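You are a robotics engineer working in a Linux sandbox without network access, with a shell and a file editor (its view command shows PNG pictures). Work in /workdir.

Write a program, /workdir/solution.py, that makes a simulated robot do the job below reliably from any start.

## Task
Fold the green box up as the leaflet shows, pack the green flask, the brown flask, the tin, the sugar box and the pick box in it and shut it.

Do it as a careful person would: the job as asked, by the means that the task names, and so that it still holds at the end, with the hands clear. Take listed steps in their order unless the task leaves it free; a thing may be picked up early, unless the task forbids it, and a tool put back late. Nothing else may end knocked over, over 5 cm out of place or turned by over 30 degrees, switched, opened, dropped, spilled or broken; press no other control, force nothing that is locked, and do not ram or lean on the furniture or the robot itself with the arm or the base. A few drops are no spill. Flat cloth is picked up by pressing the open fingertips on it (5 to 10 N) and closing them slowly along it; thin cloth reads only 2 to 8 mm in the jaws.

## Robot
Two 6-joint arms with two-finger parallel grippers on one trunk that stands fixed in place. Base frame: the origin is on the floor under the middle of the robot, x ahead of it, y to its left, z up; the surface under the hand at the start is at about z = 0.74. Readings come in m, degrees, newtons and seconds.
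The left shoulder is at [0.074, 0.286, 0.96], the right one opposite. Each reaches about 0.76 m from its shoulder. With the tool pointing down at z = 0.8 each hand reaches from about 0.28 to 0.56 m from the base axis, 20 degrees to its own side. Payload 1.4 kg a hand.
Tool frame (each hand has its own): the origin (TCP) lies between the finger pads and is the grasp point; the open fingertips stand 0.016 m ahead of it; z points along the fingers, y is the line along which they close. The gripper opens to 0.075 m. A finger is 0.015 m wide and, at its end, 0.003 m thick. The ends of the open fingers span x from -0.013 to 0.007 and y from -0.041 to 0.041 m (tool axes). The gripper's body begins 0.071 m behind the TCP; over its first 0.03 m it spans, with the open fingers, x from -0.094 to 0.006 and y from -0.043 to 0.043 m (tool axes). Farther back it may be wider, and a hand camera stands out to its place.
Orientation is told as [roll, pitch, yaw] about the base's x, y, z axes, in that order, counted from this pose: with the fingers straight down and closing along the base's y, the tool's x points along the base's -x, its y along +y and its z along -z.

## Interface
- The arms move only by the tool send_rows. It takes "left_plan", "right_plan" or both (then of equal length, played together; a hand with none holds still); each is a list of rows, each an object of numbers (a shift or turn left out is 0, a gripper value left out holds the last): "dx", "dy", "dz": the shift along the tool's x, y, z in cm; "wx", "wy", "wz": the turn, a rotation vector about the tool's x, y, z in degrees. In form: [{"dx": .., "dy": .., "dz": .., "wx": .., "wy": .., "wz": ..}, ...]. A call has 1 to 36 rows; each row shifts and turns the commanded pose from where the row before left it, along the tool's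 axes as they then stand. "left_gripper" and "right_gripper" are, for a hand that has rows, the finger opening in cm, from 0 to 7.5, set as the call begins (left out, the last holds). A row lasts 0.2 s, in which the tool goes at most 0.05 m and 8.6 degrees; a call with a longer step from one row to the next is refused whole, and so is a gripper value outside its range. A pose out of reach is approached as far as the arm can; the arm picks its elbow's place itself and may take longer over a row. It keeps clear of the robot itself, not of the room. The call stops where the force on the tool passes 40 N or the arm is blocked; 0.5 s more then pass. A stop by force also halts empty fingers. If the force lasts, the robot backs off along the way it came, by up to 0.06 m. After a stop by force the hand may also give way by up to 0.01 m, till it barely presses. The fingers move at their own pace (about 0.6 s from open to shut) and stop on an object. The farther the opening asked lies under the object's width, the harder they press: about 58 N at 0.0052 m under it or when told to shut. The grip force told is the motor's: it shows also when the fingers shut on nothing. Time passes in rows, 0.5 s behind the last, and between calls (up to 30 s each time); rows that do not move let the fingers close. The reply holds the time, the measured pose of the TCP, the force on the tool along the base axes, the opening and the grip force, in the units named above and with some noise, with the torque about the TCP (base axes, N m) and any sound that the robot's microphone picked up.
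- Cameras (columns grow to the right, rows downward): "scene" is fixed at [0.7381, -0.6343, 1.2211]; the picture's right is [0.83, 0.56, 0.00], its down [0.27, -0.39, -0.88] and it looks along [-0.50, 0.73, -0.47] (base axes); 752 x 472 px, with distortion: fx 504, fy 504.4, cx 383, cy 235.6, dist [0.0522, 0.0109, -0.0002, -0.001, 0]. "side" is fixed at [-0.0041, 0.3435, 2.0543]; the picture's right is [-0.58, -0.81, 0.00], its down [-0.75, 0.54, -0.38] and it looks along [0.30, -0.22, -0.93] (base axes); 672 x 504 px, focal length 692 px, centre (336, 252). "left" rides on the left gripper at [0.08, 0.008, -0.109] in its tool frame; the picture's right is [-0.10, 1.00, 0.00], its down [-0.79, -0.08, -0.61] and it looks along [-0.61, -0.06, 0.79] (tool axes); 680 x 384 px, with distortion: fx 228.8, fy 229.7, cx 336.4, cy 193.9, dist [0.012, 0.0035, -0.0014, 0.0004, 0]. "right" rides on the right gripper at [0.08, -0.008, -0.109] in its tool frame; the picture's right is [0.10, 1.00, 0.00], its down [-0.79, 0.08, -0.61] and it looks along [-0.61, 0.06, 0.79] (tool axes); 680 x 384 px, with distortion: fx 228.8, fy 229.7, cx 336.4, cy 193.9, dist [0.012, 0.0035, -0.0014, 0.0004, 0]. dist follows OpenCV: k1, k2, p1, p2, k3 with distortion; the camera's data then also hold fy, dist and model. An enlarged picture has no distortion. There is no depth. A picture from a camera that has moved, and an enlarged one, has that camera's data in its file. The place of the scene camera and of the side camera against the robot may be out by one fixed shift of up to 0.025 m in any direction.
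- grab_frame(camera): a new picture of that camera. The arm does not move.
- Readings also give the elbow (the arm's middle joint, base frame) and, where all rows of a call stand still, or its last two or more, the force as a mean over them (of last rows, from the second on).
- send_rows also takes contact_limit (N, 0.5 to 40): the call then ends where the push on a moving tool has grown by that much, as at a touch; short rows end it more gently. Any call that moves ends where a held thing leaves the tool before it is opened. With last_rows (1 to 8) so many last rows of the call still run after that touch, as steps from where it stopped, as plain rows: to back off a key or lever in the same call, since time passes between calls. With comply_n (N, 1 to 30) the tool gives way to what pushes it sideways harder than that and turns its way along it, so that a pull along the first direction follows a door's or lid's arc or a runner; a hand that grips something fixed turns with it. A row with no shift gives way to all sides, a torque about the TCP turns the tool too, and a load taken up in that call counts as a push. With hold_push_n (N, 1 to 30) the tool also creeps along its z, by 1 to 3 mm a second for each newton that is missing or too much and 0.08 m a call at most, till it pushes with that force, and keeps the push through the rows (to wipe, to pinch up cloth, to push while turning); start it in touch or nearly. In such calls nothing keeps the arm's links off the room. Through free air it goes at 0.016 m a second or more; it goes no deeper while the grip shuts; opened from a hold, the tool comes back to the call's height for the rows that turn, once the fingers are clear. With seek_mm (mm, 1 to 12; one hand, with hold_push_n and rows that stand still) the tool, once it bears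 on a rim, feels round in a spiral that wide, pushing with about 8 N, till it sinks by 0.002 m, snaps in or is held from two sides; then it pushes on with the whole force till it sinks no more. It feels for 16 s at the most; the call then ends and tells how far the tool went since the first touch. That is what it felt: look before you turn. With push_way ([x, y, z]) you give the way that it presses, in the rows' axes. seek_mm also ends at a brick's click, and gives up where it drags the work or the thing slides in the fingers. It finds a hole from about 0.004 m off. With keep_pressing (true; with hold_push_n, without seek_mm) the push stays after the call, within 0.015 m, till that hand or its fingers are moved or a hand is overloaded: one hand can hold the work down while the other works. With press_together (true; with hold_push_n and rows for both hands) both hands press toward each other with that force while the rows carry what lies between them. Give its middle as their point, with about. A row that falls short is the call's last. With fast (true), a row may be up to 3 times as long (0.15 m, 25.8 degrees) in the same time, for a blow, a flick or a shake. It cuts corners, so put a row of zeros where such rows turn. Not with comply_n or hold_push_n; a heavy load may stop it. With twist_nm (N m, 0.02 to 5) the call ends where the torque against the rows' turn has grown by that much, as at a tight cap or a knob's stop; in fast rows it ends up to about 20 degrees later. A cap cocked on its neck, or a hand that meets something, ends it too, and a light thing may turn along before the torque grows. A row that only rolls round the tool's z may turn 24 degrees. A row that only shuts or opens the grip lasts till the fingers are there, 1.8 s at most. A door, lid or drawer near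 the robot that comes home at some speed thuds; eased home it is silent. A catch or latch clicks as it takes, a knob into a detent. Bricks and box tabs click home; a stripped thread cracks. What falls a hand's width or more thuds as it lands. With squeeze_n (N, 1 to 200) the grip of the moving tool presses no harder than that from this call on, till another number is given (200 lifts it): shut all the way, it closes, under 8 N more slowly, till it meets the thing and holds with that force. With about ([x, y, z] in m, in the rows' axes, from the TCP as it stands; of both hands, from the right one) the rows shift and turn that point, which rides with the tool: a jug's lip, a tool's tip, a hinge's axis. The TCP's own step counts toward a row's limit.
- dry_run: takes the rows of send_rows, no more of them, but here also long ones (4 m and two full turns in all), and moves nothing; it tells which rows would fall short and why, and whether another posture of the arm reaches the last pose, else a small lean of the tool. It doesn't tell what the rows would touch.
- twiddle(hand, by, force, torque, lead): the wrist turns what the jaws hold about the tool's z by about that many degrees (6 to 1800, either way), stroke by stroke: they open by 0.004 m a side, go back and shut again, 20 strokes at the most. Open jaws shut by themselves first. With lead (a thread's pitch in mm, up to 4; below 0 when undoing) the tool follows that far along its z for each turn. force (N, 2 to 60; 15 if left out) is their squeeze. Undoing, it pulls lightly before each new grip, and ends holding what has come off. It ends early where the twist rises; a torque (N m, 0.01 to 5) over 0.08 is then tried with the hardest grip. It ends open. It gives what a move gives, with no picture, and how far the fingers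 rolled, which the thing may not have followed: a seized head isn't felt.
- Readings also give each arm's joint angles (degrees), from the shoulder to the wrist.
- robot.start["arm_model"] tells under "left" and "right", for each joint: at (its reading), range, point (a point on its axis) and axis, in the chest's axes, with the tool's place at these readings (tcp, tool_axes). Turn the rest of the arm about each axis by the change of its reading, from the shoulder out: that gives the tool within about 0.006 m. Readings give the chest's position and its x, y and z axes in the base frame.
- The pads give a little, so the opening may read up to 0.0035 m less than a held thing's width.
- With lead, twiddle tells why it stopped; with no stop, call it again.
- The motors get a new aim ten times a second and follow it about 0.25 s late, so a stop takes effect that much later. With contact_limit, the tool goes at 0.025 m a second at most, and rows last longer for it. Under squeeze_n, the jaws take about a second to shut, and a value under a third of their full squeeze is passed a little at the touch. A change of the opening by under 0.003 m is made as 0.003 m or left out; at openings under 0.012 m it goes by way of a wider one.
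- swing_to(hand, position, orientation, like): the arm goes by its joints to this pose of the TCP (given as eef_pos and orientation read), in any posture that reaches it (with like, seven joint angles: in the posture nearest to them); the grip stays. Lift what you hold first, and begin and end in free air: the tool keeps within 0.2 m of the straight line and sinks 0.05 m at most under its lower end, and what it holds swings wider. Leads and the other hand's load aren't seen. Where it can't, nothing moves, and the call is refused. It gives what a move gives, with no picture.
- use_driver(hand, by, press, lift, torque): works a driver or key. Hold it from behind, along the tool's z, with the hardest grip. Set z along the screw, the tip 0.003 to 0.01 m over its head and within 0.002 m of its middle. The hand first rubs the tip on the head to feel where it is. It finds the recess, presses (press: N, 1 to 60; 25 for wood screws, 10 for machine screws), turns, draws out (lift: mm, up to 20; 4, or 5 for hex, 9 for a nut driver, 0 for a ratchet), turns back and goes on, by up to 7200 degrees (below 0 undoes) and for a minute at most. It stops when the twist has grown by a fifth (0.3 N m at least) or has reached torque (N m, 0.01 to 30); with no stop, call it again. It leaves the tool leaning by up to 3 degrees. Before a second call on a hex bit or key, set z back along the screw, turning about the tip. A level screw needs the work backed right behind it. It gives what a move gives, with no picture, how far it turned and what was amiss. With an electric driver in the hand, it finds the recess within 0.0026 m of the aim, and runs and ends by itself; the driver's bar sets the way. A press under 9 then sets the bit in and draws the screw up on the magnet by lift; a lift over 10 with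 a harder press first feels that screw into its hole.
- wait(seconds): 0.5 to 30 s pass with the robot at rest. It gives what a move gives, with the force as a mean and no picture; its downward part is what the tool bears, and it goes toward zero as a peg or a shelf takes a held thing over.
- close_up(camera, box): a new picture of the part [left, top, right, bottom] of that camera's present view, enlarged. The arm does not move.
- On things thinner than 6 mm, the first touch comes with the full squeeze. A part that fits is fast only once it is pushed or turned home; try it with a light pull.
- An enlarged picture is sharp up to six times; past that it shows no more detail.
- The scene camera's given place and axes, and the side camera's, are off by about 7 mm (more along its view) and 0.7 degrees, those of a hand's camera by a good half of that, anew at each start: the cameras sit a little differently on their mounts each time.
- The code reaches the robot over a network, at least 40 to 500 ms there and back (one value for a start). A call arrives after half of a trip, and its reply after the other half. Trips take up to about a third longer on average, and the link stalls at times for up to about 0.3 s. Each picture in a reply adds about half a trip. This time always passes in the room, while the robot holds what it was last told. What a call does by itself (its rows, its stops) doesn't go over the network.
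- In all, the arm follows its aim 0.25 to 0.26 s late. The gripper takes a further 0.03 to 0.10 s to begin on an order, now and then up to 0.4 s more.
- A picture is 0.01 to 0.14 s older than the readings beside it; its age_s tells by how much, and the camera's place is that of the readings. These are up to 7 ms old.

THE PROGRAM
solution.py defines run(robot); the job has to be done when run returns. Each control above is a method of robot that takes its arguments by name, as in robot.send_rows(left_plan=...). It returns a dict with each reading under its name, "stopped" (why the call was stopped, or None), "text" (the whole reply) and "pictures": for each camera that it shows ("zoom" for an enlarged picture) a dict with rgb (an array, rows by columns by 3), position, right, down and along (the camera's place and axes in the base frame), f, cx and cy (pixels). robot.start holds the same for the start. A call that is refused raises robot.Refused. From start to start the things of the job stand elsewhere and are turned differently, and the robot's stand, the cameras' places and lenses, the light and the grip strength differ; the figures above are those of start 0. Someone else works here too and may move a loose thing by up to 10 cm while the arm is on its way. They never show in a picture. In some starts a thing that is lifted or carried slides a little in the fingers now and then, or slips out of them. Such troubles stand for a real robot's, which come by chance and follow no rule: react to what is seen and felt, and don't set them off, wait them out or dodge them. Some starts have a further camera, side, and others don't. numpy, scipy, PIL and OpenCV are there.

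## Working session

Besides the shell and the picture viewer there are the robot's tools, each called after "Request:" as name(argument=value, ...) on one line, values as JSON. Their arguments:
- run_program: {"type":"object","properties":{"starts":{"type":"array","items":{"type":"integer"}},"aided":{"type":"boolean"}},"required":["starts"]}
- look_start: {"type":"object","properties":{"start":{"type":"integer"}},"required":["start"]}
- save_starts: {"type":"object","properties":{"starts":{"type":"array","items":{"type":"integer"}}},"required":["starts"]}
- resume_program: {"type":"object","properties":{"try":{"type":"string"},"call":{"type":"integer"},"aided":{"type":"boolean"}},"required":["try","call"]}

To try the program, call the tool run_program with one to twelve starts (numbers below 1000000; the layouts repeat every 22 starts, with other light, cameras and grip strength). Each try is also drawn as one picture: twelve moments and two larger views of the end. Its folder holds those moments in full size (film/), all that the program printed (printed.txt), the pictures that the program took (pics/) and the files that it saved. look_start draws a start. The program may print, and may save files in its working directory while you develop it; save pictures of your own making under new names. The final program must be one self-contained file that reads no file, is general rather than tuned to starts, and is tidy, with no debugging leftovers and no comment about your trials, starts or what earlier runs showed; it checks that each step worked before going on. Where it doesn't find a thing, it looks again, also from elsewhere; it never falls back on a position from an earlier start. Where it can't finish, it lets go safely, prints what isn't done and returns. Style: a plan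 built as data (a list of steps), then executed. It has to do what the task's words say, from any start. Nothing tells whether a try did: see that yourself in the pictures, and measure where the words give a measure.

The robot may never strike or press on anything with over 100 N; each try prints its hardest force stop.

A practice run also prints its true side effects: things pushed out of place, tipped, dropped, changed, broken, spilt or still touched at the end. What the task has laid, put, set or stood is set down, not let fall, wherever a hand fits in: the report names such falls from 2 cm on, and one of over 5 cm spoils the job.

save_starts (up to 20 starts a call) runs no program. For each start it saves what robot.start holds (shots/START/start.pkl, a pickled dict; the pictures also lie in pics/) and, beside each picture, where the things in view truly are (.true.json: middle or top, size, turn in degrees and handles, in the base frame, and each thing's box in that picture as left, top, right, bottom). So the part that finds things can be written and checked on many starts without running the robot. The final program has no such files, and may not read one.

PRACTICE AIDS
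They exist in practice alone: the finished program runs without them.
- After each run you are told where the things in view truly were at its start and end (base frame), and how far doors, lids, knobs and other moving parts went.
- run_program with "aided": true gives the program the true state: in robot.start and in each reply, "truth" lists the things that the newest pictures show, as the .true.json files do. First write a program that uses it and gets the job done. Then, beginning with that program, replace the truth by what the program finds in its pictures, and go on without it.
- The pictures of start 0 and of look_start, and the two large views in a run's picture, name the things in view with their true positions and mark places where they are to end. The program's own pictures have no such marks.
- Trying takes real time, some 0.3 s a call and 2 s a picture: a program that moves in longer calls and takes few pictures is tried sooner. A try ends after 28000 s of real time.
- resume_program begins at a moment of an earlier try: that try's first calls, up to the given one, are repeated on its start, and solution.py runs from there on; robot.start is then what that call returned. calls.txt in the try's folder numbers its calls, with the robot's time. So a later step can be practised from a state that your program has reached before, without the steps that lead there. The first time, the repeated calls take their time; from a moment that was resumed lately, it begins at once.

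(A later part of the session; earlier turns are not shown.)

```bash
cd /workdir && cat src/g_folding.py src/i_plan.py dev/rig.py
```

```text
# ---------------------------------------------------------------- folding

# How a panel is folded: the box's station and the view that shows the fold; the hand, its place along the crease
# and its attitude; where and how the other hand braces; the angle to bend it to and the force that this takes;
# and the angle that it should spring back to.
Fold = namedtuple("Fold", "station view hand along attitude brace peak need rest")
FOLDS = {
    "far": Fold("far", "walls", "left", -.02, (270,), ((-.03, -.19), (330, -7, -14)), 147, 3.5, 87),
    "near": Fold("near", "walls", "left", -.02, (270,), ((0, -.19), (180, -21, -21)), 147, 3.5, 87),
    "top": Fold("middle", "whole", "left", -.025, (180,), LID_BRACE, 136, 3.5, 72),
    "front": Fold("middle", "whole", "left", -.02, (180,), LID_BRACE, 92, 3.5, 90),
    "far wing": Fold("far", "wings", "left", -.215, (270,), ((-.07, -.31), (330, -10, -15)), 146, 5, 86),
    "near wing": Fold("near", "wings", "left", -.228, (255,), ((.07, -.31), (225, -15, -25)), 146, 5, 86),
    "flap": Fold("middle", "flap", "right", -.02, (180, -15, -10), ((0, 0), (180, 0, 5)), 116, 5, 66)}
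LENGTHS = {"top": .0572, "front": .057}       # with what hangs on them
LOCKED = {"far": 89, "near": 89, "far front ear": 90, "near front ear": 90, "front": 90, "top": 85, "inner": 94}
HEM = np.array([-.015, .0785, .055])          # where the fingers take the double wall, and its height
SET = .58                                     # the share of a bend that stays
LIFTED = 8                                    # the angle from which a finger gets behind a panel
EARS_STOP = 138                               # where a side's ears meet the flat walls


class Folder(Bench):
    """Folds the blank. The card springs back, so each crease is bent past its angle and held there."""

    def crease(self, name, along, **angles):
        crease = Crease(frames(np.eye(4), {**self.angles, **angles}), name, along)
        crease.length = LENGTHS.get(name, crease.length)
        return crease

    def greatest(self, at, angles):
        """The first of the angles at which the left hand reaches the pose, else the last."""
        return next((a for a in angles if self.arm["left"].joints_for(self.B @ at(a))[1] > 1), angles[-1])

    def pinch(self, name, slide=.008):
        """Takes the flat panel between its edge and its crease and rolls it up a little."""
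        fold = FOLDS[name]
        crease, R = self.crease(name, fold.along), attitude(fold.attitude[0])
        side, width = np.sign(R[:, 1] @ crease.flat), crease.length + .009
        press = -20 * UP - (7 if "right" in self.braced else 4.5) * crease.flat

        def bearing(inner):
            return 0, -side * inner * width / 2, TIP[2]

        def outside(gap, z=0):
            tip = crease.at + crease.flat * (crease.length + gap) + UP * (z - THICK / 2)
            return tip_pose(rot(crease.axis, -6) @ R, tip, side * width / 2)

        def rolled(angle, z=0):
            tip = crease.at - crease.flat * .009 + UP * (z + THICK / 2)
            return tip_pose(rot(crease.axis, angle) @ R, tip, -side * width / 2)

        def rolling(angle, rest=0):
            return Way(rolled(angle), press, rest=rest, at=bearing(np.interp(angle, (-4, -1), (.4, 1))))

        self.approach("left", outside(slide, .02), width)
        peak = self.greatest(lambda angle: rolled(angle, .01), range(42, 27, -2))
        self.work("left", Way(outside(slide), speed=.03), Way(force=-4 * UP, at=bearing(-1)),
                  Way(outside(-.001), -4 * (UP + crease.flat), .03, rest=1, at=bearing(-1)))
        self.work("left", Way(rolled(-4), press, at=bearing(.4)))
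        self.work("left", Way(force=press, rest=3, at=bearing(.4)), width=crease.length - .006, squeeze_n=11)
        self.work("left", *map(rolling, range(-3, 5)))
        self.work("left", *map(rolling, (6, 9, *np.linspace(12, peak, 10))), rolling(peak, 8),
                  width=crease.length - .02, squeeze_n=13)
        self.work("left", Way(at=bearing(1)), Way(rolled(peak, .01)), Way(rolled(peak / 2, .03)), Way(rolled(0, .04)),
                  width=.075, squeeze_n=200)
        self.angles[name] = 12

    def lift_edge(self, name, slide=.008):
        """Pinches a panel up until a finger can get behind it."""
        fold = FOLDS[name]
        self.station(fold.station)
        for _ in range(3):
            if self.angles[name] >= LIFTED:
                return
            self.brace("right", *fold.brace) if fold.hand == "left" else self.park("right")
            self.angles[name] = 0
            self.pinch(name, slide)
            self.survey(fold.view, name)
        if self.angles[name] < LIFTED:
            raise Trouble(f"the {name} panel slips from the fingers")

    def sweep(self, name, peak, stay=False):
        """Pushes a raised panel round its crease with the inside of one finger; tells how far it was bent."""
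        fold = FOLDS[name]
        h, crease, R = fold.hand, self.crease(name, fold.along), attitude(*fold.attitude)
        start, need, length = self.angles[name], fold.need, crease.length
        finger = 0, np.sign(R[:, 1] @ crease.flat) * .0375, TIP[2]
        clear, first_depth = (.015, .004) if stay else (.009, min(.013, length * np.sin(np.radians(start))))

        def at(angle, gap=0):
            if angle < 89:
                depth = np.interp(angle, (50, 89), (first_depth, .013)) if stay else first_depth
                tip = crease.at + crease.out(angle) * length + crease.flat * (gap + .001) - UP * depth
            else:
                tip = crease.at + crease.out(angle) * (length - .012) - crease.inward(angle) * (THICK / 2 + gap)
            return tip_pose(R, tip, finger[1])

        def pushing(angle, speed=.05):
            force = crease.inward(angle) * need * min(1, .2 + (angle - start) / 50)
            return Way(at(angle), force - crease.out(angle) * np.interp(angle, (45, 80), (3.5, 2 * stay)), speed, at=finger)

        def reached():
            tip = apply(inv(self.B) @ self.now(h), finger) - crease.at
            return np.degrees(np.arctan2(tip @ UP, tip @ crease.flat) + THICK / 2 / (length - .012))

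        self.approach(h, shifted(at(start, clear), .015 * UP), .075)
        ways, last = [Way(at(start, clear), speed=.04), pushing(start, .03)], start
        stiff = name in ("far", "near")
        for end in (peak,) if stay else (100, min(peak, EARS_STOP)) if stiff else np.linspace(100, peak, 3):
            self.work(h, *ways, *map(pushing, np.linspace(last, end, int(abs(end - last) / 15) + 2)[1:]))
            ways, last, need = [], end, np.clip(self.B[:3, :3] @ crease.inward(end) @ self.felt(h), 1, 8)
        if stay:
            return reached()
        way = crease.inward(163 if stiff else peak)
        for force in (8, 16, 21, 25, 28, 31, 33) if stiff else need + np.arange(4):
            self.work(h, Way(at(peak), way * force, .03, rest=3, at=finger),
                      Way(at(peak - 3 * stiff), way * min(force, 8), .03, rest=1, at=finger))
            if reached() > peak - 2:
                break
        self.dwell(8)
        peak = reached()
        back = [Way(at(a, .002), crease.inward(a) * need * (a - 90) / (last - 90), .06, at=finger)
                for a in np.linspace(last, 90, 4)[1:]]
        self.work(h, *back, Way(at(90, .015)), Way(shifted(at(90, .015), .04 * UP)))
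        self.angles[name] = SET * peak
        return peak

    def fold(self, name):
        """Folds a panel up, and bends it farther as long as it springs back too much."""
        fold = FOLDS[name]
        other, peak = "right" if fold.hand == "left" else "left", fold.peak
        for _ in range(3):
            if self.angles[name] > fold.rest - 4:
                break
            self.lift_edge(name)
            self.brace(other, *fold.brace)
            reached = self.sweep(name, peak)
            if other == "left":
                self.park("right")
            self.survey(fold.view, name)
            peak = np.clip(reached + (fold.rest - self.angles[name]) / SET, fold.peak - 10, fold.peak + 14)

    def turn_ear(self, name, peak=150):
        """Takes an ear between the fingers and turns it in about its crease."""
        side = name.split()[0]
        s = 1 if side == "far" else -1
        crease, start = self.crease(name, s * .1424, **{side: 90}), self.angles[name]

        def at(angle, z=0):
            tip = crease.at + crease.out(angle) * (.039 + s * .003) + UP * z
            return tip_pose(tool(-UP, s * crease.out(max(angle, 0))), tip)

        self.approach("left", at(start, .03), .035)
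        self.work("left", Way(at(start), speed=.05))
        self.work("left", Way(), width=.004)
        self.work("left", *(Way(at(angle)) for angle in np.linspace(start, peak, 12)[1:]))
        self.dwell(5)
        self.work("left", *(Way(at(angle)) for angle in np.linspace(peak, 86, 6)[1:]))
        self.work("left", Way(), Way(at(86, .04)), width=.016)
        self.angles[name] = SET * peak

    def press_ear(self, name, peak=161):
        """Presses a turned ear on toward its side wall with the shut fingers."""
        side = name.split()[0]
        s = 1 if side == "far" else -1
        crease, start = self.crease(name, s * .1454, **{side: 89}), min(self.angles[name], 83)

        def at(angle, gap=0, z=0, push=0):
            tip = crease.at + crease.out(angle) * (.034 + s * .004) - crease.inward(angle) * (.008 + gap) + UP * z
            return Way(tip_pose(tool(-UP, s * crease.out(angle)), tip), crease.inward(angle) * push)

        self.approach("left", at(start, .009, .025).pose, 0)
        self.work("left", at(start, .009), at(start),
                  *(at(a, push=np.interp(a, (start, peak), (.5, 1.5))) for a in np.linspace(start, peak, 8)[1:]))
        self.dwell(5)
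        self.work("left", *map(at, np.linspace(peak, 85, 5)[1:]), at(85, .005), at(85, .005, .035))
        self.angles[name] = SET * peak

    def square_ear(self, name):
        """Turns an ear in, or presses it on if it has been turned before."""
        self.station("middle")
        self.brace("right", *LID_BRACE)
        (self.turn_ear if self.angles[name] < 65 else self.press_ear)(name)
        self.survey("walls", name, name.split()[0])

    def fold_ear(self, name):
        """Turns an ear in until it stays nearly square."""
        for _ in range(3):
            if self.angles[name] < 78:
                self.square_ear(name)

    def crease_top(self, lean=32):
        """Slides a finger under the inner wall, clamps it with the strip and rolls both round the wall's top crease."""
        root = PANELS["top"].at + (-.025, 0, 0)

        def under(away, width, z=0, push=0, down=0, rest=0, lean=lean):
            T = tip_pose(rot((1, 0, 0), -lean) @ attitude(180), root + (0, away, z), width / 2)
            return Way(T, np.array([0, -push, -down]), .04, rest=rest, at=(0, width / 2, TIP[2]))

        def rolled(angle, down=8, width=.003, z=0, rest=0):
            T = tip_pose(rot((1, 0, 0), angle) @ attitude(180), root + (0, .002, THICK / 2 + z), -width / 2)
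            return Way(T, -down * UP, .03, rest=rest, at=(0, -width / 2, TIP[2]))

        self.lift_edge("top")
        self.brace("right", *LID_BRACE)
        first = self.greatest(lambda angle: under(.066, .03, .02, lean=angle + 2).pose, range(lean, 15, -2))
        self.approach("left", under(.066, .03, .02, lean=first).pose, .03)
        self.work("left", under(.066, .03, .001, lean=first), under(.05, .03, 0, 4, 3, lean=first), under(.009, .03, 0, 4, 3))
        self.work("left", under(.007, .014, 0, 3, 4), under(.007, .014, 0, 5, 8, 2), width=.014)
        self.work("left", rolled(-lean, rest=5), width=0, squeeze_n=45)
        clamped = .0008 < self.width("left") < .007
        if clamped:
            self.work("left", *map(rolled, np.linspace(-lean, 28, 16)[1:]))
            self.dwell(6)
            self.work("left", rolled(14, 2), rolled(0, 0, .024, .004), width=.024, squeeze_n=200)
        self.work("left", Way(rest=1), rolled(0, 0, .024, .075)._replace(speed=.08), width=.024, squeeze_n=200)
        self.angles.update({"top": 55, "inner": 10} if clamped else {"top": 15})
        self.survey("whole", "top")

    def roll_front(self):
        """Raises the front wall and rolls the inner wall over the ears, till the fingers stand astride both."""
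        def at(roll, width, z, push=0, down=0, finger=1):
            T = tip_pose(rot((1, 0, 0), -roll) @ attitude(180), (HEM[0], .0832, z), width / 2)
            return Way(T, np.array([0, -push, -down]), .04, at=(0, finger * width / 2, TIP[2]))

        self.lift_edge("front", max(.02, .008 + LENGTHS["top"] * np.cos(np.radians(self.angles["top"] - 12))))
        self.brace("right", *LID_BRACE)
        self.sweep("front", 92, stay=True)
        roll = self.greatest(lambda angle: at(angle, .038, .044).pose, range(45, 34, -2))
        self.work("left", at(roll, .075, .046, 6.5, 2.5), at(roll, .075, .046, 6.5, 2.5))
        for width in (.062, .05, .038):
            self.work("left", at(roll, width, .046, 6, 2), width=width)
            if self.width("left") > width + .003 or self.reply["left_gripper_force"] > 9:
                self.work("left", at(roll, .075, .046, 4), Way(shifted(at(25, .075, .046).pose, (0, .04, .01))), width=.075)
                raise Trouble("the inner wall is caught between the fingers")
        self.work("left", at(20, .038, .044, 4, 2), at(0, .038, .042, 1, 4), at(0, .038, .032, 0, 4),
                  at(0, .038, .002, 0, 4, -1))
        if apply(self.now("left"), TIP)[2] > FLOOR + .016:
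            raise Trouble("the inner wall does not go down")
        for width in (.03, .022):
            self.work("left", at(0, width, .002, 0, 1, -1), width=width)

    def lock_front(self):
        """Squeezes the double wall shut, draws its tabs into their slots and presses them home from above."""
        def astride(lean=0, z=.003, down=1, rest=0):
            T = hinged((1, 0, 0), lean, HEM / (1, 1, 2)) @ tip_pose(attitude(180), (*HEM[:2], z))
            return Way(T, -down * UP, .06, rest=rest)

        if self.angles["front"] < 80:
            self.roll_front()
        else:
            self.brace("right", *LID_BRACE)
            self.approach("left", astride(z=.075).pose, .03)
            self.work("left", astride())
        for squeeze in (25, 45):
            self.work("left", astride(rest=7), width=0, squeeze_n=squeeze)
            if self.width("left") < .012:
                break
        else:
            raise Trouble("the double wall does not shut")
        self.work("left", *(astride(lean, down=10, rest=1) for lean in (0, 4, 8, 11)))
        self.work("left", Way(force=-4 * UP, rest=1), astride(4), astride(z=.075), width=.03, squeeze_n=200)
        self.angles.update(LOCKED)
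        self.survey("whole", "front")
        if self.angles["front"] < 80:
            self.angles.update(top=65, inner=45)
            raise Trouble("the front wall has sprung open")
        T = tip_pose(attitude(90), HEM + (.015, -.002, .002))
        self.approach("left", shifted(T, .018 * UP), .075)
        self.work("left", Way(T, speed=.03), Way(force=-11 * UP, rest=1), Way(force=-21 * UP, rest=3), Way(),
                  Way(shifted(T, .025 * UP)))
        if not self.clicks:
            raise Trouble("the tabs have not clicked home")
        self.angles.update(LOCKED)
        self.locked = True

    def fold_back(self, peak=72):
        """Tips the tray by its front wall over toward the lid, which stays on the table."""
        def tipped(B, angle):
            return B @ planar(0, .0011 * angle, 0) @ hinged((1, 0, 0), angle, PANELS["back"].at) @ FRONT_GRIP

        self.station("middle")
        self.park("right")
        self.grip_front()
        self.go({"left": [Way(tipped(self.B, angle), -2 * UP) for angle in (10, 20, 30, 45, 60, peak)]})
        self.dwell(6)
        to = planar(self.B[0, 3], .31, FLOOR)
        self.go({"left": [Way(tipped(blend(to, self.B, a / peak), a)) for a in np.linspace(peak, 0, 6)[1:]]})
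        self.B, self.angles["back"] = to, 26
        self.release_front()
        self.survey("whole", "back")

    @staticmethod
    def behind_lid(back, lid, radius=.133, gap=0):
        """The right hand's pose with its shut fingers behind the lid, at a distance from the lid's crease."""
        def out(angle):
            return np.array([0, -np.cos(np.radians(angle)), np.sin(np.radians(angle))])

        edge, slope = PANELS["back"].at + .053 * out(back) + .1529 * out(back + lid), max(back + lid, 60)
        tip = edge - (.1529 - radius) * out(slope) + (.0045 + gap) * out(slope - 90)
        return tip_pose(attitude(180, -25, -47), tip + (-.03, 0, 0))

    def raise_lid(self, peak=25):
        """Holds the tray and pushes the back wall upright and the lid a little over."""
        back, lid = self.angles["back"], self.angles["lid"]
        self.grip_front()
        self.carry_front(planar(self.B[0, 3], .3, FLOOR))
        self.travel("right", self.B @ self.behind_lid(back, lid, gap=.025), 0)
        self.work("right", *(Way(self.behind_lid(a, lid), speed=.08) for a in np.linspace(back, 90, 6)),
                  *(Way(self.behind_lid(90, a), speed=.08) for a in np.linspace(lid, peak, 3)[1:]))
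        self.dwell(6)
        self.work("right", *(Way(self.behind_lid(a, peak * (a - 45) / 45)) for a in np.linspace(90, 45, 5)[1:]),
                  Way(self.behind_lid(45, 0, gap=.03)))
        self.angles.update(back=43, lid=7)
        self.park("right")
        self.release_front()
        self.survey("whole", "back", "lid")


# ---------------------------------------------------------------- the plan

# A step names its action, the view in which it is checked, the least angles that its folds must show there,
# and how often it may be begun.
Step = namedtuple("Step", "what action arguments view least tries", defaults=((), "whole", {}, 4))
EARS = ("far front ear", "near front ear", "near back ear", "far back ear")
PLAN = [
    Step("find the blank and calibrate the arms", Packer.set_up),
    *(Step(f"fold the {side} side up", Packer.fold, (side,), "walls", {side: 74}) for side in ("far", "near")),
    Step("lift the edge of the inner wall", Packer.lift_edge, ("top",), "whole", {"top": LIFTED}),
    *(Step(f"turn the {ear} in", Packer.fold_ear, (ear,), "walls", {ear: 74}) for ear in EARS),
    Step("crease the top of the front wall", Packer.crease_top, (), "whole", {"top": 38}),
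    Step("bend the inner wall over", Packer.fold, ("top",), "whole", {"top": 55}),
    Step("roll the front wall in and lock it", Packer.lock_front, (), "whole", {"front": 80}),
    *(Step(f"press the {ear} square", Packer.square_ear, (ear,), "walls", {ear: 78}) for ear in EARS[2:]),
    *(Step(f"fold the {wing} in", Packer.fold, (wing,), "wings", {wing: 76}) for wing in ("far wing", "near wing")),
    Step("fold the flap in", Packer.fold, ("flap",), "flap", {"flap": 55}),
    Step("fold the back wall up", Packer.fold_back, (), "whole", {"back": 15}),
    Step("raise the lid", Packer.raise_lid, (), "whole", {"back": 33, "lid": -9}),
    *(Step(f"pack the {name}", Packer.pack, (name,), "walls", tries=9) for name in GOODS),
    Step("shut the lid", Packer.shut_lid, (), "whole", {"back": 82, "lid": 84})]


class Job(Packer):
    """Carries out steps, beginning each anew when it goes wrong."""

    def back_off(self):
        """Lays down what is carried, lets go and takes the hands away, upward first."""
        self.braced = {}
        try:
            if self.carried and self.holds():
                self.hand_over()
        except (Trouble, self.robot.Refused) as trouble:
            print(f"Laying down: {trouble}")
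        if self.carried:
            self.let_go()
        for h in HANDS:
            try:
                clear = self.eased(h, shifted(self.goal(h), .05 * UP * (self.goal(h)[2, 3] < TABLE + .15)))
                self.go({h: [Way(rest=2), Way(clear, speed=.06)]}, {h: self.width(h) + .02}, squeeze_n=200)
                self.park(h)
                self.anchor(h)
            except (Trouble, self.robot.Refused) as trouble:
                print(f"Backing off: {trouble}")

    def carry_out(self, step):
        for attempt in range(step.tries):
            try:
                if attempt:
                    self.back_off()
                    if step is not PLAN[0]:
                        self.survey(step.view, *step.least)
                step.action(self, *step.arguments)
                if all(self.angles[name] >= least for name, least in step.least.items()):
                    return True
                raise Trouble("the fold does not stay")
            except (Trouble, self.robot.Refused) as trouble:
                print(f"Trying to {step.what}: {trouble}")
                self.body += .012 * ("body" in str(trouble))
        return False


def run(robot):
    job = Job(robot)
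    for i, step in enumerate(PLAN):
        if not job.carry_out(step):
            print("Not done: " + "; ".join(step.what for step in PLAN[i:]))
            break
    job.back_off()


# ======== dev rig
import pickle, sys, time, traceback, os
def true_name(n): return n[10:].replace("left", "far").replace("right", "near").replace("lid wing", "wing").replace("lid flap", "flap").replace(" side", "").replace("wall top", "top").replace(" wall", "")
def short(n): return "".join(w[0] for w in n.split()).upper() if " " in n else n
class Proxy:
    def __init__(s, robot): s.r, s.n, s.start, s.Refused, s.truth = robot, 0, robot.start, robot.Refused, robot.start.get("truth", [])
    def __getattr__(s, name):
        def call(**a):
            s.n += 1; r = getattr(s.r, name)(**a); s.truth = r.get("truth", []); return r
        return call
DROPS = {}
_find = find_goods
def find_goods(sight, *a): sight.found = _find(sight, *a); return sight.found
class Rig(Job):
    off = None
    def __init__(s, robot):
        super().__init__(Proxy(robot)); s.told = {}; s.shots = []; s.out = open("trace.txt", "w"); s.tB = None; s.tA = {}; s.tG = {}
    def say(s, *a):
        st = [f for f in traceback.extract_stack() if f.name not in ("say", "send", "take", "go", "work", "travel", "call", "look", "sight", "dwell", "<genexpr>", "<lambda>", "note")]
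        print(s.robot.n, st[-1].name, *a, file=s.out, flush=True)
    def truth(s):
        for t in s.robot.truth:
            if t["name"] == "green box": s.tB = planar(*t["centre"][:2], FLOOR, t["yaw"] + 180); s.tilt = t["tilt"]
            elif "now" in t and t["name"].startswith("green box"): s.tA[true_name(t["name"])] = t["now"]
            elif t["name"] in GOODS: s.tG[t["name"]] = t
        new = {k: round(v) for k, v in s.tA.items() if abs(v - s.told.get(k, 0)) > 1.6}; s.told.update(new); box = ""
        if s.off is not None and s.tB is not None:
            D = inv(s.B) @ s.off @ s.tB; box = "box %.0f %.0f %.0f%s" % (*D[:2, 3] * 1000, yaw_of(D), " t%d" % s.tilt if s.tilt > 1 else "")
        return box + " " + " ".join("%s=%d" % (short(k), v) for k, v in new.items())
    def send(s, poses, options): s.moved = list(poses); return super().send(poses, options)
    def take(s, reply):
        super().take(reply); h = s.moved[0]; I = inv(s.B) if s.B is not None else np.eye(4); at = s.load[h][3:]; p = apply(I @ s.now(h), at); r = lambda v: " ".join("%.0f" % x for x in v)
        s.say(h[0].upper(), r(p * 1000), "e", r((p - apply(I @ s.goal(h), at)) * 1000), "F", r(I[:3, :3] @ s.felt(h)) if not reply["stopped"] else "-", "w%.0f/%.0f" % (s.width(h) * 1000, reply[h + "_gripper_force"]), s.truth(), reply.get("heard") or "", reply["stopped"] or "")
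    def spot(s, camera, near, span):
        F = super().spot(camera, near, span); s.shots[-1].update(near=near, span=span); out = []
        for name, X in F.items():
            t = s.tG.get(name); e = "@%.0f,%.0f" % tuple(X[:2, 3] * 1000); g = GOODS[name]; turn = 360 if g.flask else 1 if g.round else 180
            if t and s.off is not None: D = inv(X) @ s.off @ planar(*t["centre"], t["yaw"]); e = "(%.0f %.0f z%.0f y%.0f)" % (*D[:2, 3] * 1000, (D[2, 3] - g.height / 2) * 1000, (yaw_of(D) + turn / 2) % turn - turn / 2)
            out.append("%s%.0f%s" % (name[0], s.last_sight.found[name][1] * 100, e))
        s.say("SPOT", camera, *out); return F
    def take_up(s, h, name, X, grasp):
        s.say("GRASP", h, name, np.round(apply(inv(s.B), X[:3, 3]) * 1000), "yaw %.0f" % yaw_of(inv(s.B) @ X), "open %.0f gap %.0f" % (grasp.opening * 1000, grasp.gap * 1000), np.round((inv(s.B) @ X @ grasp.take)[:3, 2], 2)); super().take_up(h, name, X, grasp)
    def lay(s, T):
        h, name, X = s.carried
        if h == "left" and DROPS.get(name):
            u, v, yaw = DROPS[name].pop(0); s.carry(s.B @ planar(u, v, 0, 90 + yaw) @ inv(s.slot(name)) @ T); s.let_go(); s.go({h: [Way(rest=4)]}, {h: .07}, squeeze_n=200); raise Trouble("test drop")
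        super().lay(T)
    def sight(s, camera, goods_hide=False):
        si = super().sight(camera, goods_hide); s.truth_text = s.truth(); s.last_sight = si
        s.shots.append(dict(n=s.robot.n, camera=camera, picture={k: v for k, v in si.picture.items() if k != "rgb"}, C=si.C, hands=[(s.now(h), s.width(h)) for h in HANDS], packed=dict(s.packed), carried=s.carried, B=s.B, angles=dict(s.angles), tB=None if s.off is None or s.tB is None else s.off @ s.tB, tA=dict(s.tA), tG=dict(s.tG), off=s.off, by=[f.name for f in traceback.extract_stack()[-5:-1]]))
        fit = si.fit; si.fits = []
        def logged(*a, **k): si.fits.append(fit(*a, **k)); return si.fits[-1]
        si.fit = logged; return si
    def look(s, h, changed=(), search=False):
        ok = super().look(h, changed, search); fits = s.last_sight.fits; f = next((f for f in fits if f.place is s.B), max(fits, key=lambda f: f.merit)); s.shots[-1].update(changed=changed, search=search)
        s.say("LOOK" if ok else "BADLOOK", "n%d s%.2f c%.2f k%d" % (f.count, f.share, f.cover, len(fits)), *["%s:%.0f~%.1f/%.0f" % (short(n), f.angles[n], f.doubt[n], s.tA.get(n, -99)) for n in changed], "B %.0f %.0f %.0f" % (*s.B[:2, 3] * 1000, yaw_of(s.B)), s.truth(), s.truth_text.split(" ", 4)[-1] if s.off is not None else "")
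        return ok
    def learn(s, h, T):
        n = len(s.arm[h].seen); super().learn(h, T); A = s.arm[h]
        s.say("LEARN", h, "fail" if len(A.seen) == n else "%.1fmm %.1fdeg" % tuple(np.multiply(apart(s.last_sight.C, A.seen[-1][2]), (1000, 1))))
    def mark(s, name):
        d = {k: v for k, v in s.__dict__.items() if k not in ("robot", "reply", "shots", "out", "last_sight")}; d["arm"] = {h: a.__dict__ for h, a in s.arm.items()}; d["calls"] = s.robot.n; d["reply"] = {k: v for k, v in s.reply.items() if k != "pictures"}
        pickle.dump(d, open("ck_%s.pkl" % name, "wb")); s.say("CK", name)
    def restore(s, path):
        d = pickle.load(open(path, "rb"))
        for h, a in d.pop("arm").items(): s.arm[h].__dict__.update(a)
        s.robot.n = d.pop("calls"); s.__dict__.update(d); s.robot.start = {**s.robot.start, "pictures": dict.fromkeys(("scene", "left", "right"))}
def run(robot):
    global RESUME, FIRST, DROPS
    if robot.start["time_s"] < 1 and RESUME: RESUME, FIRST, DROPS = None, 0, {}
    g = Rig(robot); t0 = time.time(); notes = []
    try:
        if RESUME: g.restore("/workdir/runs/" + RESUME)
        for i, step in list(enumerate(PLAN))[FIRST:LAST]:
            g.say("STEP", i, step.what); ok = g.carry_out(step._replace(tries=step.tries - 1))
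            if i == 0 and g.tB is not None: g.off = g.B @ inv(g.tB); g.say("ARMS", *[np.round(a.x[:9], 1) for a in g.arm.values()], np.round(g.room, 3))
            notes += ["%s=%.0f" % (short(n), g.tA.get(n, -99)) for n in step.least]
            if not ok: print("GAVE UP at", i); break
            g.mark(i + 1)
        if LAST is None or LAST >= len(PLAN): g.back_off()
    except Exception as e: print("CRASH", repr(e), [(t.name, t.lineno) for t in traceback.extract_tb(e.__traceback__)][-4:])
    print(*notes, "calls", g.robot.n, "sim %.0f real %.0f" % (g.reply["time_s"], time.time() - t0)); pickle.dump(g.shots, open("shots.pkl", "wb"))
```

```bash
cd /workdir; cat dev/lib2.py dev/sub.py dev/mock.py; ls runs | tail -20; ls dev
```

```text
import os, sys, glob, pickle, time, json
for f in sorted(glob.glob('/workdir/src/[a-d]_*.py')): exec(compile(open(f).read(), f, 'exec'))
np.set_printoptions(precision=4, suppress=True, linewidth=170)
def sheet(ims, cols, name='v', k=1):
    ims=[cv2.resize(i,None,fx=k,fy=k,interpolation=cv2.INTER_AREA) for i in ims]
    h=max(i.shape[0] for i in ims); w=max(i.shape[1] for i in ims); rows=-(-len(ims)//cols)
    M=np.zeros((rows*h,cols*w,3),np.uint8)
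    for j,i in enumerate(ims): M[j//cols*h:j//cols*h+i.shape[0], j%cols*w:j%cols*w+i.shape[1]]=i
    cv2.imwrite('/workdir/pics/%s.png'%name,M[:,:,::-1])
def last(k=1): return sorted(glob.glob('/workdir/runs/*'))[-k]
def load(d=None):
    d=d or last(); d=d if os.path.isdir(d) else glob.glob('/workdir/runs/'+d+'*')[0]
    return pickle.load(open(d+'/log.pkl','rb'))
def true_name(n): return n[10:].replace("left", "far").replace("right", "near").replace("lid wing", "wing").replace("lid flap", "flap").replace(" side", "").replace("wall top", "top").replace(" wall", "")
def truth(l):
    T=l.get("truth",[]); b=[t for t in T if t["name"]=="green box"]
    return (planar(*b[0]["centre"][:2],.7414,b[0]["yaw"]+180) if b else None), {true_name(t["name"]):t["now"] for t in T if "now" in t}
def draw(s, C, B, angles, reach=3):
    im=(s.picture['rgb']*(.6+.4*s.open[...,None])).astype(np.uint8)
    i,P,slope,off,clear=s.edges(C,frames(B,angles),reach)
    for (x,y),o,c in zip(project(s.picture,C,P),off,clear): cv2.circle(im,(int(round(x)),int(round(y))),1,(255,255,0) if c>.3 and abs(o)<1.3 else (255,0,255),-1)
    return im
def shots(d):
    d=glob.glob('/workdir/runs/'+d+'*')[0]; S=pickle.load(open(d+'/shots.pkl','rb'))
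    files=sorted(glob.glob(d+'/pics/*.png'),key=lambda f:int(os.path.basename(f).split('_')[0]))[-len(S):]
    for s,f in zip(S,files): s['file']=f; assert s['camera'] in f,(f,s['camera'])
    return {s['n']:s for s in S}
def sight_of(s): return Sight({**s['picture'],'rgb':cv2.imread(s['file'])[:,:,::-1].copy()},s['C'],[apply(T,p) for T,w in s['hands'] for p in hand_hulls(w)]+([apply(s['B']@X,GOODS[n].hull) for n,X in s.get('packed',{}).items()]+([apply(s['hands'][HANDS.index(s['carried'][0])][0]@s['carried'][2],GOODS[s['carried'][1]].hull)] if s.get('carried') else []) if 'changed' in s else []))
def sub(p,a,b):
    p='/workdir/'+p; s=open(p).read(); assert a in s,(p,a); open(p,'w').write(s.replace(a,b,1))
def between(p,a,b,new):
    p='/workdir/'+p; s=open(p).read(); i=s.index(a); j=s.index(b,i) if b else len(s); open(p,'w').write(s[:i]+new+s[j:])
"""Ideal robot and ideal eyes, to catch crashes and reach problems: mock.py starts..."""
import sys, os, glob, json, pickle, io, contextlib, time, traceback
ns={}; exec(compile(open('/workdir/solution.py').read(),'solution.py','exec'),ns); globals().update(ns)
D='/tmp/mock%d'%os.getpid(); os.makedirs(D,exist_ok=True); os.chdir(D); VERB=os.environ.get('V')
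class R:
    class Refused(Exception): pass
    def __init__(s,k):
        s.start=pickle.load(open('/workdir/shots/%d/start.pkl'%k,'rb')); s.cmd={h:read_pose(s.start,h) for h in HANDS}; s.r=dict(s.start); s.rows=0; s.low=(9,); s.T={}; s.margin=(99,'')
        for f in glob.glob('/workdir/shots/%d/pics/*.true.json'%k):
            for t in json.load(open(f))['things']: s.T[t['name']]=t
    def send_rows(s,**a):
        s.rows+=len(a.get('left_plan') or a['right_plan']); assert len(a.get('left_plan') or a['right_plan'])<=36
        for h in HANDS:
            for r in a.get(h+'_plan',[]):
                d=[r.get(x,0) for x in('dx','dy','dz','wx','wy','wz')]
                assert np.linalg.norm(d[:3])<=5 and np.linalg.norm(d[3:])<=8.6,d
                s.cmd[h]=nudge(s.cmd[h],np.r_[np.array(d[:3])/100,np.radians(d[3:])]); s.low=min(s.low,(round(s.cmd[h][0,3],3),h,[f.name for f in traceback.extract_stack() if f.name not in('go','work','travel','send','call','send_rows')][-2:])) if s.cmd[h][0,3]<s.low[0] else s.low
            T=fk(h,s.job.aim[h]); s.r[h+'_eef_pos']=list(T[:3,3]); s.r[h+'_orientation']=list(Rotation.from_matrix(T[:3,:3]@DOWN).as_euler('xyz',degrees=True))
            if h+'_gripper' in a: s.r[h+'_gripper_width']=max(a[h+'_gripper']/100,.009*(a.get('squeeze_n') in (25,30)),.003*(a.get('squeeze_n')==45),s.job.span*(a.get('squeeze_n',99) in (6,12,24)) if hasattr(s.job,'span') else 0)
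        return dict(s.r,pictures={},stopped=None,text='',heard='click' if a.get('squeeze_n')==25 else None)
    def swing_to(s,**a): return s.wait(0)
    def wait(s,seconds): return dict(s.r,pictures={},stopped=None,text='')
class M(ns['Rig']):
    def find_flat(s): b=s.robot.r.T['green box']; return planar(*b['centre'][:2],FLOOR,b['yaw']+180)
    def learn(s,h,T): s.travel(h,s.eased(h,T),0,.09); s.arm[h].seen.append(0)
    def look(s,h,changed=(),search=False): return True
    def mark(s,n): pass
    def spot(s,h,near,span):
        F={}
        for name in GOODS:
            t=s.robot.r.T[name]; X=s.B@s.intray[name] if name in s.intray else s.at.get(name,planar(*t['centre'][:2],TABLE+BOARD,t['yaw']))
            if np.abs(X[:2,3]-near[:2]).max()<span+.01: F[name]=X
        s.lying.update(F); return F
    def let_go(s):
        name=s.carried[1]; super().let_go(); X=s.at[name]=s.lying[name]; s.intray.pop(name,0)
        if X[1,3]>.15: s.intray[name]=inv(s.B)@X
    def shove(s,h,name,X,*a):
        Y=super().shove(h,name,X,*a); print('shove',name,None if Y is None else np.round((Y-X)[:2,3],3))
        if Y is not None:
            s.at[name]=Y
            if name in s.intray: s.intray[name]=inv(s.B)@Y
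        return Y
    def take_up(s,h,name,X,grasp):
        s.span=grasp.opening-.009
        if VERB: print(h[0],name[:5],np.round(grasp.take[:3,2],2),round(grasp.opening*1000),round(grasp.gap*1000))
        super().take_up(h,name,X,grasp)
    def __init__(s,robot):
        super().__init__(robot); robot.job=s; s.at={}; s.intray={}
    def track(s,h,ways):
        rows=super().track(h,ways); Q=np.array([r[0] for r in rows]); m=np.minimum(Q-LIMITS[:,0],LIMITS[:,1]-Q); m[:,2]=Q[:,2]-14-10; r=s.robot.r
        if m.min()<r.margin[0]: r.margin=(round(m.min()),h,'J%d'%(m.min(0).argmin()+1),*[f.name for f in traceback.extract_stack() if f.name not in('go','work','travel','track','<dictcomp>')][-2:])
        return rows
ns['Rig']=M
for k in map(int,sys.argv[1:]):
    r=R(k); t0=time.time(); print(k,end=' '); buf=io.StringIO()
    with contextlib.redirect_stdout(buf): ns['run'](r)
    L=buf.getvalue().splitlines(); print(*dict.fromkeys(L[:-1]),L[-1][L[-1].index('calls'):][:9],'rows',r.rows,r.low,r.margin,'cpu %.0f'%(time.time()-t0),sep=' | ')
069_start5
070_start5
071_start7
072_start5
073_start5
074_start5
075_start5
076_start5
077_start4
078_start10
078_start4
078_start5
078_start7
079_start4
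080_start1
080_start2
080_start3
080_start6
080_start8
080_start9
core.py
e1.py
e2.py
e3.py
e4.py
e5.py
e6.py
exp.py
hands.py
job.py
kin.py
lib.py
lib2.py
mk.sh
mock.py
model.py
p1.py
p2.py
p3.py
p4.py
p5.py
plan.py
rig.py
sub.py
t1.py
t10.py
t11.py
t2.py
t3.py
t4.py
t5.py
t6.py
t7.py
t8.py
t9.py
v.py
x1.py
x2.py
x3.py
x_drop.py
```

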